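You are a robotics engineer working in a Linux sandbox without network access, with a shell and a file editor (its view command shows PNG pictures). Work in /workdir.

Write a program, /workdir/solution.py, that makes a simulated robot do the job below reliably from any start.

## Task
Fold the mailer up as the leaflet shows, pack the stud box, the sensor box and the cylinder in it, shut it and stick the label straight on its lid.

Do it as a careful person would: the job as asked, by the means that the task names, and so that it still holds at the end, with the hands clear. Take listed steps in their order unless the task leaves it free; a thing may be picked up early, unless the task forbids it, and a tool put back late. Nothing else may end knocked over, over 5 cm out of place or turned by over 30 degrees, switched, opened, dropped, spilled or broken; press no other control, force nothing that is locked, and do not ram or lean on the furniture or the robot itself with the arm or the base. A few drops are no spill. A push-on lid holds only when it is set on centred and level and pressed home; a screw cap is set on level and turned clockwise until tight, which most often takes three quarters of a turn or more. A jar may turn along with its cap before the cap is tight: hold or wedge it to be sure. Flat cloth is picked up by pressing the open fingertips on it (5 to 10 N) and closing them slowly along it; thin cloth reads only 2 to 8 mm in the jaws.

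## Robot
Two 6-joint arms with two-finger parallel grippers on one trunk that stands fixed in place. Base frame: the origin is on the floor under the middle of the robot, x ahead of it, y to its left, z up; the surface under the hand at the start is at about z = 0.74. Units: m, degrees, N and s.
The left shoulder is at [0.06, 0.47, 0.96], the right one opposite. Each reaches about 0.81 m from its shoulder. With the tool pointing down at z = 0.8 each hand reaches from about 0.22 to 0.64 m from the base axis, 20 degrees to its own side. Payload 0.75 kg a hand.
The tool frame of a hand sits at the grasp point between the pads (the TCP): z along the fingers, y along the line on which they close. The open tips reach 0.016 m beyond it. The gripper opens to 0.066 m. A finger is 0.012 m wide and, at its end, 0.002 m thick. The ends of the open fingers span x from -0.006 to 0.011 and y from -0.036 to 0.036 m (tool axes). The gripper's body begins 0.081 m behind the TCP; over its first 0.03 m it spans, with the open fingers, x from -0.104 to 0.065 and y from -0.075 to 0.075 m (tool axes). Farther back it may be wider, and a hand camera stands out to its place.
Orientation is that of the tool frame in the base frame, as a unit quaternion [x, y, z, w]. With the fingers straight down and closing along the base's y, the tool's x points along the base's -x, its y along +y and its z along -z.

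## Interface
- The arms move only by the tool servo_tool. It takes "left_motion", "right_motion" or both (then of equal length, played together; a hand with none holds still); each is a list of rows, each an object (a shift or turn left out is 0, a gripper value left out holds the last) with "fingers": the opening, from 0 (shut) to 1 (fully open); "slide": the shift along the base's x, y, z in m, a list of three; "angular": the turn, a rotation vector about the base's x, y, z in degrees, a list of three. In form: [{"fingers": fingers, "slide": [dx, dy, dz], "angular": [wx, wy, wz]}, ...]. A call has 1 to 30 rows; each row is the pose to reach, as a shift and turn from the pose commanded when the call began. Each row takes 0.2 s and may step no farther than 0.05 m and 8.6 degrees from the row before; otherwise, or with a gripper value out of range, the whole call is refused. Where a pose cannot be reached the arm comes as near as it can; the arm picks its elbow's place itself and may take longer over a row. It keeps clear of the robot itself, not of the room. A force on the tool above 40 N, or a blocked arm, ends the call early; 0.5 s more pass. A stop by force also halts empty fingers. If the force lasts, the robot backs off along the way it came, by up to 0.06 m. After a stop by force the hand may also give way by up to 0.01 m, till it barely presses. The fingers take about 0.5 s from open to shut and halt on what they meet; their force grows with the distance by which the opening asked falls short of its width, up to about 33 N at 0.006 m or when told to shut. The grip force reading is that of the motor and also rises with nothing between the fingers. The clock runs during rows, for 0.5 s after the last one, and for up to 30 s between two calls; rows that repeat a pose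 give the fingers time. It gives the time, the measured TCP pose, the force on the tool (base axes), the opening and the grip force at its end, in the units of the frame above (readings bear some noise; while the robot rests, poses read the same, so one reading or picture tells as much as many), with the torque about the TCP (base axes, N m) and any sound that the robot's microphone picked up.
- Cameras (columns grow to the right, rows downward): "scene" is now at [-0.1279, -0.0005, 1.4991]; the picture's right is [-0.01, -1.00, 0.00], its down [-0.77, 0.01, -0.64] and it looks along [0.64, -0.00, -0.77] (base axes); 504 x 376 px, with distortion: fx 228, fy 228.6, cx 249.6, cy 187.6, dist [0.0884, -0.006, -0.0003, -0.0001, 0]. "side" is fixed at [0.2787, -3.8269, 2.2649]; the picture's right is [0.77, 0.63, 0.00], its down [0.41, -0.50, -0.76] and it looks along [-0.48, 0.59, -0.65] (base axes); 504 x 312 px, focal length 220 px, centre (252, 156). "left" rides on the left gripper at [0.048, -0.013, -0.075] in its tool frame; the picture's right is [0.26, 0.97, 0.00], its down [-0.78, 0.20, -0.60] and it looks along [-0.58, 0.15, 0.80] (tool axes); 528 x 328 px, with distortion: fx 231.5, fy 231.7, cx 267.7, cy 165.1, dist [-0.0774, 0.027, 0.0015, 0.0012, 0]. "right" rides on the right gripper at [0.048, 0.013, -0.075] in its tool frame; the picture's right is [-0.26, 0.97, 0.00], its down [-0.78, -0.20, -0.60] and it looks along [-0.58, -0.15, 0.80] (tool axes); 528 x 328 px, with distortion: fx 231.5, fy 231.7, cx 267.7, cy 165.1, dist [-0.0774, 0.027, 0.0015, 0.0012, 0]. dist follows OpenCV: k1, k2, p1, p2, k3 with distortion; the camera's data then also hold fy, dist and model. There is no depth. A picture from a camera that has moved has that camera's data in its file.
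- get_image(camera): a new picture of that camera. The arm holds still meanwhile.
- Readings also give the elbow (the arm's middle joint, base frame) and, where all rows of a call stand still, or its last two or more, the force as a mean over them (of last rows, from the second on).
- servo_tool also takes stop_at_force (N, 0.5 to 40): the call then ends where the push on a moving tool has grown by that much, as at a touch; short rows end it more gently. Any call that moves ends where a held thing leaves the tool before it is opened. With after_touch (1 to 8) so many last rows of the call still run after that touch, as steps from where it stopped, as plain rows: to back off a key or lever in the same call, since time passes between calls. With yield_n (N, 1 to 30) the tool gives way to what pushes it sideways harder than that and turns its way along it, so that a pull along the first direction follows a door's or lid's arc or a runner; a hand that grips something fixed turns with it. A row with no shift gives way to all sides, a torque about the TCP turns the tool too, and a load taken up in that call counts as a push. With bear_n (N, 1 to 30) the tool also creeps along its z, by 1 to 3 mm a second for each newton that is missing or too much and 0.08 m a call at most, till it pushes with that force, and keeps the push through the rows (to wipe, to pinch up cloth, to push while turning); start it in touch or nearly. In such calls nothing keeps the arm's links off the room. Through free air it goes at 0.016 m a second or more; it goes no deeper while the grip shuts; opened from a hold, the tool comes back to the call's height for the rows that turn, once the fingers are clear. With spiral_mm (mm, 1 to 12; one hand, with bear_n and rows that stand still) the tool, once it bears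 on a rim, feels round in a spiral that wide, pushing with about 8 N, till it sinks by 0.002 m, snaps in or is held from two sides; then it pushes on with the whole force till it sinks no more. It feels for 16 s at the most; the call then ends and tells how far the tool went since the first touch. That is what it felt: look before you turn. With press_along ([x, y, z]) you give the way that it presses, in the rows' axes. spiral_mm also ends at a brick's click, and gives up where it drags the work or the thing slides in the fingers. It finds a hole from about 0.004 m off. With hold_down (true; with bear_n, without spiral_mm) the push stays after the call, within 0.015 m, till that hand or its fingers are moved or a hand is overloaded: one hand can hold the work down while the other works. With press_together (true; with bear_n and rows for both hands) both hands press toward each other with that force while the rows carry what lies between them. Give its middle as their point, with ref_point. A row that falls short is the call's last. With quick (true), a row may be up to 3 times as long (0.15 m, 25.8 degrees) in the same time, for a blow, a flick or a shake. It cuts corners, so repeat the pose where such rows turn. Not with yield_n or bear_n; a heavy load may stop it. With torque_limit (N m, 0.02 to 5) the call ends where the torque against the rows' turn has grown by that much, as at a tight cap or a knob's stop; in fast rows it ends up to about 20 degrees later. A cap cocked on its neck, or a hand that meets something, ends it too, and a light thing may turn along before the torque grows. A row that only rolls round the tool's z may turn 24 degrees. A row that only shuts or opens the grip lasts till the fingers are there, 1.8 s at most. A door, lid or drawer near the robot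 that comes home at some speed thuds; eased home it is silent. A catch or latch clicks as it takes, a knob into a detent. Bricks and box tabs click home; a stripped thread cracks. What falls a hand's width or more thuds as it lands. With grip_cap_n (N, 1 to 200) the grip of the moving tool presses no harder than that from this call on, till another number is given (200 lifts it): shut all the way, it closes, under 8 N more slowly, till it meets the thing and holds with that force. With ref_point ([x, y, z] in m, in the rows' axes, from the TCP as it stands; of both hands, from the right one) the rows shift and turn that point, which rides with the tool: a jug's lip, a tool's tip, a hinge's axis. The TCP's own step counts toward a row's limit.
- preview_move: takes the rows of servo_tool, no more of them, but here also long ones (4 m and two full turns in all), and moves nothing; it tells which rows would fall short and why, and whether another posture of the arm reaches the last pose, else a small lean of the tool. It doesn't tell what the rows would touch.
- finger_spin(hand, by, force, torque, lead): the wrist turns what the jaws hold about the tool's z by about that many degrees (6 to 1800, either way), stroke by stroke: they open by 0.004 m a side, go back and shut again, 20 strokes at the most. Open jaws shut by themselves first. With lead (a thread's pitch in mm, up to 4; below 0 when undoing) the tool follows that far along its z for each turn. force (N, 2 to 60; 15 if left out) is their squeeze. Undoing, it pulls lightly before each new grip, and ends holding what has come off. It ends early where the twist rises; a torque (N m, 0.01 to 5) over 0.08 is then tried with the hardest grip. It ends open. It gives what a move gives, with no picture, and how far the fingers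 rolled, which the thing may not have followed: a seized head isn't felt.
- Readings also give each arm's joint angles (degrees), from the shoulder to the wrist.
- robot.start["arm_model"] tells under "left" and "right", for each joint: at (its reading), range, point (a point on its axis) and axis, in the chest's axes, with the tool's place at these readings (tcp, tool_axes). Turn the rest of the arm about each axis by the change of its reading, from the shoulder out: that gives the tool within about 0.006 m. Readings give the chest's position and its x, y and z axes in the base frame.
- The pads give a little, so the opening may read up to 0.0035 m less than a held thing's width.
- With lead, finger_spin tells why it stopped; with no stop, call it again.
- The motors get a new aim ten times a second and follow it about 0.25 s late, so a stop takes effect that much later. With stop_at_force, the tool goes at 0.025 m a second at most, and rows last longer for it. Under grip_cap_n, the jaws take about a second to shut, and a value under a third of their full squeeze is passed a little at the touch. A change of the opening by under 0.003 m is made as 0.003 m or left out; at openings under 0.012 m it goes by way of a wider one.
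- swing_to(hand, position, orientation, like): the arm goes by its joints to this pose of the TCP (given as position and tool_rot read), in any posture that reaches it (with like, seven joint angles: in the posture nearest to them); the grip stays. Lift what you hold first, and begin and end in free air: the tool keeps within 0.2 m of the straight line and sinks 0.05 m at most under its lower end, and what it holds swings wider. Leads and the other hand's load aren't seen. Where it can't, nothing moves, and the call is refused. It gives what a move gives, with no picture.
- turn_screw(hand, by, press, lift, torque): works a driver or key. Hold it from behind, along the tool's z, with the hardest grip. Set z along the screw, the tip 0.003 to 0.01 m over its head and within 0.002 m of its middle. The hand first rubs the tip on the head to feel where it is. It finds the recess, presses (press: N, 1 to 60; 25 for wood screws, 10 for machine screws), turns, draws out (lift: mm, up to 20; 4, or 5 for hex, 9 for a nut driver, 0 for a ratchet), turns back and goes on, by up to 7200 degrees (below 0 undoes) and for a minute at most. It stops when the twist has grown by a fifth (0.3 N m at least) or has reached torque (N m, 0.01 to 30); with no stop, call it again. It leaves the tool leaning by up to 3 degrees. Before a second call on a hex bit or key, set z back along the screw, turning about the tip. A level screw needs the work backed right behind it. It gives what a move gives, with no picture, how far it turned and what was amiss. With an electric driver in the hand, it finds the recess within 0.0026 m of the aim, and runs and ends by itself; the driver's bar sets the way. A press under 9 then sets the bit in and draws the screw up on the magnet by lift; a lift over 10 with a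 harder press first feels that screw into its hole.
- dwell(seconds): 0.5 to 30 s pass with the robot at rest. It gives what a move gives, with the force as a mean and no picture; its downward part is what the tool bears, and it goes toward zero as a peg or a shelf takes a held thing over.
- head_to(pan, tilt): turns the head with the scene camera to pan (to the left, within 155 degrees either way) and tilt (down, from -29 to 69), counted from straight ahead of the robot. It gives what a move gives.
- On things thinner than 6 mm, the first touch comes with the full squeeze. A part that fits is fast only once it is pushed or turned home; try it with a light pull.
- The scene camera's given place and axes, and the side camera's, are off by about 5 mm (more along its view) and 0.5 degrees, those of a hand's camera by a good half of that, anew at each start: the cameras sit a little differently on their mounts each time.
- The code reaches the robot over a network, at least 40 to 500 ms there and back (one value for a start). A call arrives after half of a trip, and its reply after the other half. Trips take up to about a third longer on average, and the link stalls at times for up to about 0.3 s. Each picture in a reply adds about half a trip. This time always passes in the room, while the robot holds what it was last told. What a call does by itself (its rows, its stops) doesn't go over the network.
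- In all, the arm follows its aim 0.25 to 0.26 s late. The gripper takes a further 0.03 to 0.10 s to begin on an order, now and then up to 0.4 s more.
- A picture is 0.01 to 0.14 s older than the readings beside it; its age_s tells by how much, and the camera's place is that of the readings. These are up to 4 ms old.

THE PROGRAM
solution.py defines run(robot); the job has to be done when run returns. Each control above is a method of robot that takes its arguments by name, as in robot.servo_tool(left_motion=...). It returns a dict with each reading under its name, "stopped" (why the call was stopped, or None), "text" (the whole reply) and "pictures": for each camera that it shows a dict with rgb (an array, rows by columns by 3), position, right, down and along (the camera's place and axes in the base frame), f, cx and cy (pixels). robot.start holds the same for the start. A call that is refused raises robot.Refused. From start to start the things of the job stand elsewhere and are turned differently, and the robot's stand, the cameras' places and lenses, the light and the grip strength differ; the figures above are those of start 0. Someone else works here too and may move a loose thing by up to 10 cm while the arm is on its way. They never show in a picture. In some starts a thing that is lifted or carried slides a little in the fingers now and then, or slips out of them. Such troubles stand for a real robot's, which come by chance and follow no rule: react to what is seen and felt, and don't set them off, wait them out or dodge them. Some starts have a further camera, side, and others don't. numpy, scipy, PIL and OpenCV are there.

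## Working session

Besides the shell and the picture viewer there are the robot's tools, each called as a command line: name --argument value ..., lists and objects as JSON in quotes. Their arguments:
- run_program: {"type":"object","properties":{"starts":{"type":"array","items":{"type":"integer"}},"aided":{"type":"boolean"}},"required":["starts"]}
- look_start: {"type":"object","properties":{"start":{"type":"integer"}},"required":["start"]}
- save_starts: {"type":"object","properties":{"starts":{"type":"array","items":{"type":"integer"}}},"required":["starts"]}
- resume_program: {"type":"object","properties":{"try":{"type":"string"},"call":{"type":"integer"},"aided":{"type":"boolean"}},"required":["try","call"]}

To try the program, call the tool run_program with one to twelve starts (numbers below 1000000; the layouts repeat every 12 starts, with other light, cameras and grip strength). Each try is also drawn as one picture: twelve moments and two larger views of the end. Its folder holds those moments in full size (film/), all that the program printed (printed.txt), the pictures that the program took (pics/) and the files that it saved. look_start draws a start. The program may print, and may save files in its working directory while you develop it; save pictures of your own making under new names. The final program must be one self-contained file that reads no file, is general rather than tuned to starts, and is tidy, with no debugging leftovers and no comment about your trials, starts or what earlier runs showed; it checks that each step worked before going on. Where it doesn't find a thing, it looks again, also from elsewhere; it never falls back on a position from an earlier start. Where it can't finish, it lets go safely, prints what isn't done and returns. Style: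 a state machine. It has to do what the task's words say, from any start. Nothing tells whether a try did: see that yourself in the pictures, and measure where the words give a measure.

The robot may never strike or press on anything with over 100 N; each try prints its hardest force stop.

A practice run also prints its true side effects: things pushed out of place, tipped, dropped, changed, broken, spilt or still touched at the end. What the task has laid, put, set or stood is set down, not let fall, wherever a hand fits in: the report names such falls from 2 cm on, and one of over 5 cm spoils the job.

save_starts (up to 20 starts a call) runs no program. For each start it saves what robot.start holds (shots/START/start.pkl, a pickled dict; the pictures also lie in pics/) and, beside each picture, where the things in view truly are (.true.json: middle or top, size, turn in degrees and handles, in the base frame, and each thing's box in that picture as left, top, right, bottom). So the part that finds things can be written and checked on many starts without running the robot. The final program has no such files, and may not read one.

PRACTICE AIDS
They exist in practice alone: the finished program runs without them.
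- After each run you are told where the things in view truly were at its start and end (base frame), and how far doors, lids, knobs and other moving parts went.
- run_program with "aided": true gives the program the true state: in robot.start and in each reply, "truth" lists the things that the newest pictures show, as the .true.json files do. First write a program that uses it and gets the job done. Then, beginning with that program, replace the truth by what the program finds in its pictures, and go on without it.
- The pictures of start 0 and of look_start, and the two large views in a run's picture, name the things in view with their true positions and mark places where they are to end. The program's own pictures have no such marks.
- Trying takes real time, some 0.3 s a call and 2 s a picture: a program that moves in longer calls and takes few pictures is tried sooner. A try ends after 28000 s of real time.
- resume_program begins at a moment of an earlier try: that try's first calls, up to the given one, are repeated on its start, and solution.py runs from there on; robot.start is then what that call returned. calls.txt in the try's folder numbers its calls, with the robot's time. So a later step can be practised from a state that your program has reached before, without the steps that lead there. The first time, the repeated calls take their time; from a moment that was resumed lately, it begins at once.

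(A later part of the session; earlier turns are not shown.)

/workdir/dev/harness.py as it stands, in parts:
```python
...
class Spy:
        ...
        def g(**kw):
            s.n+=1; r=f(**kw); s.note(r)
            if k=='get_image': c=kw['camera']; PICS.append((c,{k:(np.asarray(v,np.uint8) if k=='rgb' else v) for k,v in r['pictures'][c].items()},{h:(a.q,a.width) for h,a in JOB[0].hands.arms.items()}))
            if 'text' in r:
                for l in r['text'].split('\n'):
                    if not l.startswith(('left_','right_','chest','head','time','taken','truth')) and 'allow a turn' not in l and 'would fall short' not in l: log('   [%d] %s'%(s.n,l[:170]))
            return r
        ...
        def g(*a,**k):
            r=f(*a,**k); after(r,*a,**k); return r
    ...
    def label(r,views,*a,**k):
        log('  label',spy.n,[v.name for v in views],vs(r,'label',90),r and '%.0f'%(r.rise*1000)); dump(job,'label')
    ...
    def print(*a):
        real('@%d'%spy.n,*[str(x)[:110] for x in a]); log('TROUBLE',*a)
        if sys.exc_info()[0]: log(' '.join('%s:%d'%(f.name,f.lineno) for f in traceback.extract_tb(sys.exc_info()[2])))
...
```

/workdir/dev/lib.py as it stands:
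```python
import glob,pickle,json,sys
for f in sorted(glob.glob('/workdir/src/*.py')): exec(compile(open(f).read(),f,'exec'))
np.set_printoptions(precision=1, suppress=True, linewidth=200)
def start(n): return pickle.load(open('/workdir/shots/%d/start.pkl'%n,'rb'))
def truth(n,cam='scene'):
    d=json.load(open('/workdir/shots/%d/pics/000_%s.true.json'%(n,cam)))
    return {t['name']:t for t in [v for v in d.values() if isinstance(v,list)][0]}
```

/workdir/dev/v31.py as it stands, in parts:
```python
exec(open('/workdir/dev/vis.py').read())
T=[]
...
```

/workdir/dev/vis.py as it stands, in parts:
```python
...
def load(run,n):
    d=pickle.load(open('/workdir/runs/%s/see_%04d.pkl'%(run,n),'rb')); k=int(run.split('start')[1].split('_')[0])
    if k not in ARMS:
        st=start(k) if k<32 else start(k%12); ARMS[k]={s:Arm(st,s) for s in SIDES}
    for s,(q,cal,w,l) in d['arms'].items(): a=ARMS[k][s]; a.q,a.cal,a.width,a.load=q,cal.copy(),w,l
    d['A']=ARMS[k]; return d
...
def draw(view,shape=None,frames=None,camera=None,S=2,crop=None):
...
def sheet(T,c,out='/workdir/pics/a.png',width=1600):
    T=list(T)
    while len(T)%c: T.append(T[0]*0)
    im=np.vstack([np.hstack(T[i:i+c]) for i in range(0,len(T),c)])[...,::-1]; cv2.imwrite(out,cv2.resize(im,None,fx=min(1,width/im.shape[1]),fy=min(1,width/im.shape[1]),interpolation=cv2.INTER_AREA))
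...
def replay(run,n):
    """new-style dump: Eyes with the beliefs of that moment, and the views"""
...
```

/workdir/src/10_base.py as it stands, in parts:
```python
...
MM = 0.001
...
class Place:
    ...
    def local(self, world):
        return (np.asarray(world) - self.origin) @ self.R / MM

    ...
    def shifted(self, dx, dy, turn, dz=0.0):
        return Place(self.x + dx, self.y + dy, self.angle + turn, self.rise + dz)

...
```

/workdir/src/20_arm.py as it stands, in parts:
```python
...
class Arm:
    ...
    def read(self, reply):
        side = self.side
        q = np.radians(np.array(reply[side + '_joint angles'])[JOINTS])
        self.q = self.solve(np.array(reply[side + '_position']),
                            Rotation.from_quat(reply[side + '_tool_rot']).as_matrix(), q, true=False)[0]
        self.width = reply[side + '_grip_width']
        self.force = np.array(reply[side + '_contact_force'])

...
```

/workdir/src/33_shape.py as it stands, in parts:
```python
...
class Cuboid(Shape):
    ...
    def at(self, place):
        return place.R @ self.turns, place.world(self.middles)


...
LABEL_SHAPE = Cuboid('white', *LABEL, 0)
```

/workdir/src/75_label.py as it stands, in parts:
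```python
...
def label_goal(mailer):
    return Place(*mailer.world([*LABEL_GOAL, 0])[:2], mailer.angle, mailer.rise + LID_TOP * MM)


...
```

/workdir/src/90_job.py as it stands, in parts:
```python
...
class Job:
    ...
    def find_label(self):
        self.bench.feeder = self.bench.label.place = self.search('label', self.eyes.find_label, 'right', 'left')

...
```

```bash
cd /workdir
for r in 122 124 125 126 127 129 130 131; do echo "## $r"; awk '/=== take label/{n++} n==1' runs/092_start$r/log.txt | grep -v "stops so far" | grep -v "let_go\|rest.travel" | sed 's/ m([-0-9,at]*)//' | cut -c1-150 | head -14; done
```

```text
## 122
=== take label call 564 t=1054
  label 567 ['scene'] (0.4507, -0.2876, -9.3) true(-1,-0,-0,a0.3,t0) 75
   [568] every row is in reach
569 travel.travel_to  | r(93,-425,89)e(-1,-0,-2)f(1,-1,0)w26
  label 570 ['right'] (0.4440, -0.2920, -9.1) true(5,5,1,a0.1,t0) 74
571 step.take_label  | r(91,-419,83)e(-1,-0,-2)f(1,-1,1)w26
573 step.take_label  | r(99,-393,75)e(0,-0,1)f(-4,-0,1)w26
574 take_label.grip  | r(99,-392,76)e(1,0,2)f(-8,-5,11)w2
575 step.take_label  | r(98,-391,134)e(0,1,0)f(4,-0,-3)w0
=== lay label call 575 t=1084
576 travel.travel_to  | r(-28,-57,147)e(0,0,1)f(-1,-3,2)w0
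578 step.lay_label  | r(-27,-52,113)e(-1,2,2)f(-2,-2,2)w0
  label 582 ['scene'] None None
## 124
=== take label call 567 t=1153
  label 570 ['scene'] (0.2620, -0.2605, -13.8) true(3,2,-0,a0.8,t0) 75
   [574] every row is in reach
575 travel.travel_to  | l(-114,-251,96)e(-1,-3,6)f(-2,5,2)w26
  label 576 ['left'] (0.2721, -0.2691, -12.6) true(-8,8,-2,a-0.4,t0) 77
577 step.take_label  | l(-105,-271,94)e(-1,-3,6)f(-2,6,3)w26
581 step.take_label  | l(-105,-296,77)e(0,-0,0)f(-3,7,3)w26
582 take_label.grip  | l(-106,-299,88)e(-1,-3,11)f(-5,20,13)w0
583 step.take_label  | l(-106,-296,132)e(-1,0,-5)f(2,-4,-3)w0
=== lay label call 583 t=1192
584 travel.travel_to fl=67 | l(-27,17,145)e(1,0,-1)f(1,-1,2)w0
586 step.lay_label li=68 | l(-26,13,108)e(-1,-1,-2)f(-3,3,4)w0
  label 588 ['scene'] None None
## 125
=== take label call 520 t=908
  label 523 ['scene'] (0.3940, -0.2570, 3.0) true(-2,3,-0,a-1.0,t0) 75
   [524] every row is in reach
525 travel.travel_to  | r(-9,-414,90)e(-1,-0,-1)f(1,0,2)w26
  label 526 ['right'] (0.3948, -0.2604, 2.1) true(-2,6,-2,a-0.1,t0) 77
527 step.take_label  | r(-8,-406,87)e(-2,0,-1)f(1,-1,2)w26
530 step.take_label  | r(3,-379,77)e(0,0,0)f(-2,-1,3)w26
531 take_label.grip  | r(3,-379,78)e(1,-0,1)f(-6,-3,7)w2
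TROUBLE take label: the fingers have met the feeder
step:2169 take_label:2090
538 travel.travel_to  | l(34,233,151)e(0,-0,1)f(1,-0,2)w66
539 travel.travel_to  | r(7,-236,153)e(1,-1,3)f(-3,-2,0)w66
542 SEE (0.3436, 0.0789, 3.4) fr:89 ba:90 li:90 fl:83 !Lw:72/96 !Rw:73/95 ;  | 
## 126
=== take label call 573 t=1043
  label 576 ['scene'] (0.5326, -0.3012, 35.6) true(4,3,-0,a1.4,t0) 75
   [577] every row is in reach
578 travel.travel_to  | r(191,-461,96)e(-0,-0,-0)f(-5,0,2)w26
  label 579 ['right'] (0.5291, -0.3035, 36.3) true(8,3,1,a0.7,t0) 74
580 step.take_label  | r(184,-453,84)e(-1,0,-5)f(8,-2,-4)w26
582 step.take_label  | r(174,-430,73)e(-1,-1,-1)f(7,-1,-3)w26
583 take_label.grip  | r(175,-427,84)e(-0,2,10)f(-1,-0,3)w0
584 step.take_label  | r(174,-428,135)e(-1,1,1)f(0,0,-3)w0
=== lay label call 584 t=1075
585 travel.travel_to  | r(-29,-59,146)e(-0,-2,-0)f(2,3,-4)w0
587 step.lay_label  | r(-28,-53,112)e(-0,0,1)f(-2,-3,2)w0
  label 591 ['scene'] None None
## 127
=== take label call 542 t=1042
  label 545 ['scene'] (0.3252, -0.2848, 6.5) true(6,1,-0,a1.5,t0) 75
   [546] every row is in reach
547 travel.travel_to  | r(-61,-442,95)e(0,1,4)f(2,-1,2)w26
  label 548 ['right'] (0.3240, -0.2890, 6.0) true(7,6,-3,a2.0,t0) 78
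549 step.take_label  | r(-60,-435,93)e(1,1,4)f(2,-2,2)w26
551 step.take_label  | r(-56,-409,77)e(-0,0,-0)f(-2,-0,3)w26
552 take_label.grip  | r(-55,-408,79)e(0,1,2)f(-2,-4,12)w2
TROUBLE take label: the fingers have met the feeder
step:2169 take_label:2090
559 travel.travel_to  | l(24,234,154)e(-1,-0,4)f(0,-1,2)w66
561 travel.travel_to  | r(14,-236,151)e(-1,-1,1)f(-3,-3,-0)w66
564 SEE (0.3465, 0.0813, 1.4) fr:91 ba:90 li:90 fl:82 !Lw:62/96 !Rw:74/96 ;  | 
## 129
=== take label call 543 t=950
  label 546 ['scene'] (0.3087, -0.3238, 1.3) true(-3,1,-0,a0.7,t0) 75
   [547] every row is in reach
548 travel.travel_to  | r(-44,-339,89)e(-1,0,-2)f(2,-1,2)w26
  label 549 ['right'] (0.3023, -0.3241, 1.9) true(4,1,-0,a0.1,t0) 75
550 step.take_label !r:right base -10  | r(-47,-329,85)e(-1,0,-2)f(2,-2,2)w26
551 settle.settle !r:right base -10  | r(-47,-331,85)e(-1,-1,-1)f(3,0,-4)w26
552 settle.settle !r:right base -10  | r(-47,-329,88)e(-1,0,1)f(2,-2,-6)w26
553 settle.settle !r:right base -10  | r(-47,-328,87)e(-0,1,0)f(-1,0,2)w26
554 step.take_label !r:right base -12  | r(-40,-303,76)e(1,-1,0)f(2,-1,1)w26
555 take_label.grip !r:right base -10  | r(-41,-303,76)e(-0,-0,1)f(0,-7,10)w3
TROUBLE take label: the fingers have met the feeder
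step:2169 take_label:2090
562 travel.travel_to  | l(-4,235,152)e(-1,-1,2)f(-1,1,2)w66
## 130
=== take label call 571 t=1142
  label 574 ['scene'] (0.4151, -0.2644, -35.1) true(0,0,-0,a-0.9,t0) 75
   [575] every row is in reach
576 travel.travel_to !r:deck -19 !r:right base -38  | r(13,-383,88)e(-1,2,-3)f(3,0,3)w26
  label 577 ['right'] None None
TROUBLE take label: the label is not where it was
step:2169 take_label:2083
## 131
=== take label call 561 t=988
  label 564 ['scene'] (0.2829, -0.2772, 8.1) true(0,1,-0,a-0.1,t0) 75
   [565] every row is in reach
566 travel.travel_to   | r(-95,-437,86)e(-1,-0,-5)f(2,-1,2)w26
  label 567 ['right'] (0.2775, -0.2775, 7.8) true(6,1,-1,a0.2,t0) 76
568 step.take_label !r:right base -4   | r(-99,-427,83)e(-0,-0,-4)f(2,-2,2)w26
569 settle.settle !r:right base -4   | r(-100,-425,87)e(-1,1,0)f(2,-1,-5)w26
570 settle.settle !r:right base -4   | r(-100,-425,87)e(-1,1,0)f(0,0,-4)w26
571 settle.settle !r:right base -4   | r(-99,-426,87)e(-0,0,0)f(0,-0,-4)w26
572 step.take_label   | r(-94,-400,75)e(1,-1,-1)f(1,0,2)w26
573 take_label.grip   | r(-96,-399,75)e(-1,-0,-0)f(-0,-3,8)w3
TROUBLE take label: the fingers have met the feeder
step:2169 take_label:2090
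580 travel.travel_to   | l(20,234,154)e(2,-1,4)f(0,-0,2)w66
```

```bash
cd /workdir && cat > dev/v32.py <<'E'
exec(open('/workdir/dev/vis.py').read())
T=[]
for run,n in (('122',570),('125',526),('127',548),('131',567),('130',577),('124',576)):
    d,E,V=replay('092_start'+run,n); v=V[-1]; sh=LABEL_SHAPE
    p=E.find_label([v],E.bench.label.place,20,4*MM); print(p,E.bench.label.place)
    T+=[draw(v,sh,sh.at(p or E.bench.label.place),S=2)]
sheet(T,2,width=1500)
E
python3 dev/v32.py
```

```text
(0.4442, -0.2917, -9.1) (0.4507, -0.2876, -9.3)
(0.3948, -0.2606, 2.0) (0.3940, -0.2570, 3.0)
(0.3241, -0.2892, 6.0) (0.3252, -0.2848, 6.5)
(0.2778, -0.2777, 7.8) (0.2829, -0.2772, 8.1)
None (0.4151, -0.2644, -35.1)
(0.2722, -0.2690, -12.6) (0.2620, -0.2605, -13.8)
```

View /workdir/pics/a.png

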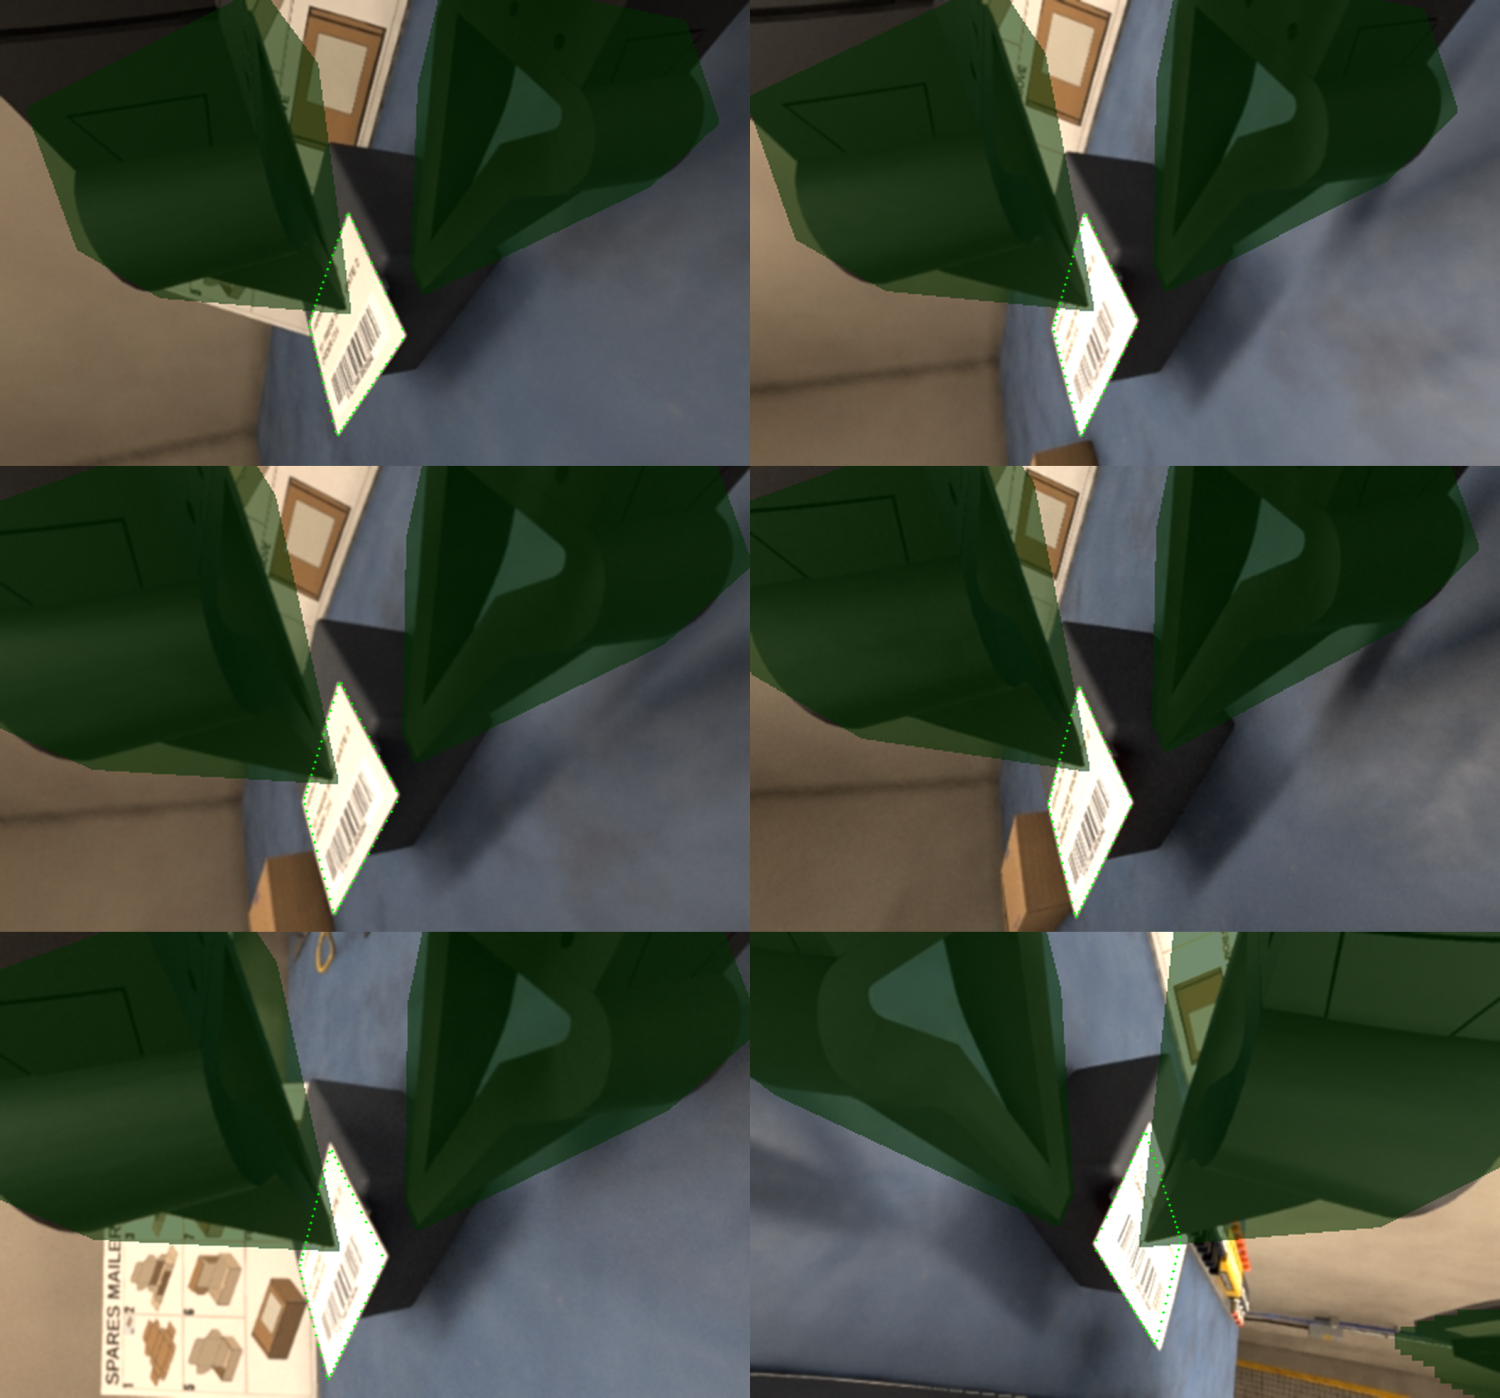

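```bash
cd /workdir && grep -H -A2 "take_label.grip" runs/0[78]*/log.txt | grep -v "stops so far" | sed 's/ m([-0-9,at]*)//; s/runs.//; s/.log.txt//' | cut -c1-140 | head -40; for r in 122 126 130 124; do echo "## $r"; awk '/=== lay label/{n++} n==1' runs/092_start$r/log.txt | grep -v "stops so far" | grep -v "let_go\|rest.travel" | sed 's/ m([-0-9,at]*)//' | cut -c1-150 | head -7; done
```

```text
## 122
=== lay label call 575 t=1084
576 travel.travel_to  | r(-28,-57,147)e(0,0,1)f(-1,-3,2)w0
578 step.lay_label  | r(-27,-52,113)e(-1,2,2)f(-2,-2,2)w0
  label 582 ['scene'] None None
=== take label call 582 t=1093
  label 585 ['scene'] (0.5930, -0.1154, 0.1) true(-293,-332,125,a-77.1,t88) 75
   [586] every row is in reach
## 126
=== lay label call 584 t=1075
585 travel.travel_to  | r(-29,-59,146)e(-0,-2,-0)f(2,3,-4)w0
587 step.lay_label  | r(-28,-53,112)e(-0,0,1)f(-2,-3,2)w0
  label 591 ['scene'] None None
=== take label call 591 t=1084
  label 595 ['scene'] None None
596 overview.travel_to  | r(26,-339,241)e(-1,-1,1)f(-3,-2,-1)w66
## 130
=== lay label call 627 t=1296
628 travel.travel_to  | r(-28,-59,146)e(0,-2,0)f(-2,-4,3)w0
630 step.lay_label  | r(-20,-57,110)e(3,-3,0)f(-2,-3,3)w0
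  label 633 ['scene'] None None
=== take label call 633 t=1304
  label 636 ['scene'] None None
637 overview.travel_to  | r(48,-338,242)e(-2,1,2)f(-4,-3,-1)w66
## 124
=== lay label call 583 t=1192
584 travel.travel_to fl=67 | l(-27,17,145)e(1,0,-1)f(1,-1,2)w0
586 step.lay_label li=68 | l(-26,13,108)e(-1,-1,-2)f(-3,3,4)w0
  label 588 ['scene'] None None
=== take label call 588 t=1200
  label 591 ['scene'] (0.6116, -0.1520, -7.3) true(-384,564,138,a-87.7,t90) 75
   [592] every row is in reach
```

```bash
cd /workdir && cat > dev/v33.py <<'E'
exec(open('/workdir/dev/vis.py').read())
T=[]
for run,n in (('122',582),('126',591),('130',0),('124',588)):
    if not n:
        n=[int(f[-8:-4]) for f in sorted(glob.glob('runs/092_start130/see_06*.pkl')) if load('092_start130',int(f[-8:-4]))['tag']=='label' and load('092_start130',int(f[-8:-4]))['views'][0][0]=='right' and len(load('092_start130',int(f[-8:-4]))['views'])==2][0]
    d,E,V=replay('092_start'+run,n); sh=LABEL_SHAPE; g=label_goal(E.bench.mailer.place).shifted(0,0,0,.045); t=d['truth']['label']
    print(n,[v.name for v in V],g,g.local(t['centre']),t['yaw']+90-g.angle,t['tilt'],t['n'])
    T+=[draw(V[0],S=1,frames=sh.at(g)),draw(V[-1],sh,sh.at(g),S=1)]
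sheet([cv2.resize(t,(528,328)) for t in T],2,width=1100)
E
python3 dev/v33.py
```

```text
582 ['right', 'scene'] (0.3414, 0.0547, -4.4) [  0.2   5.3 -18. ] 1.448510954743174 24 582
591 ['right', 'scene'] (0.3496, 0.0578, 0.5) [ -2.6   0.2 -18. ] 2.542271586911963 23 591
633 ['right', 'scene'] (0.3450, 0.0611, -2.7) [ -0.1   0.9 -18. ] 1.7057914026285688 23 633
588 ['left', 'scene'] (0.3625, 0.0472, -1.0) [ -5.5   3.7 -13. ] 1.9902645698988892 22 588
```

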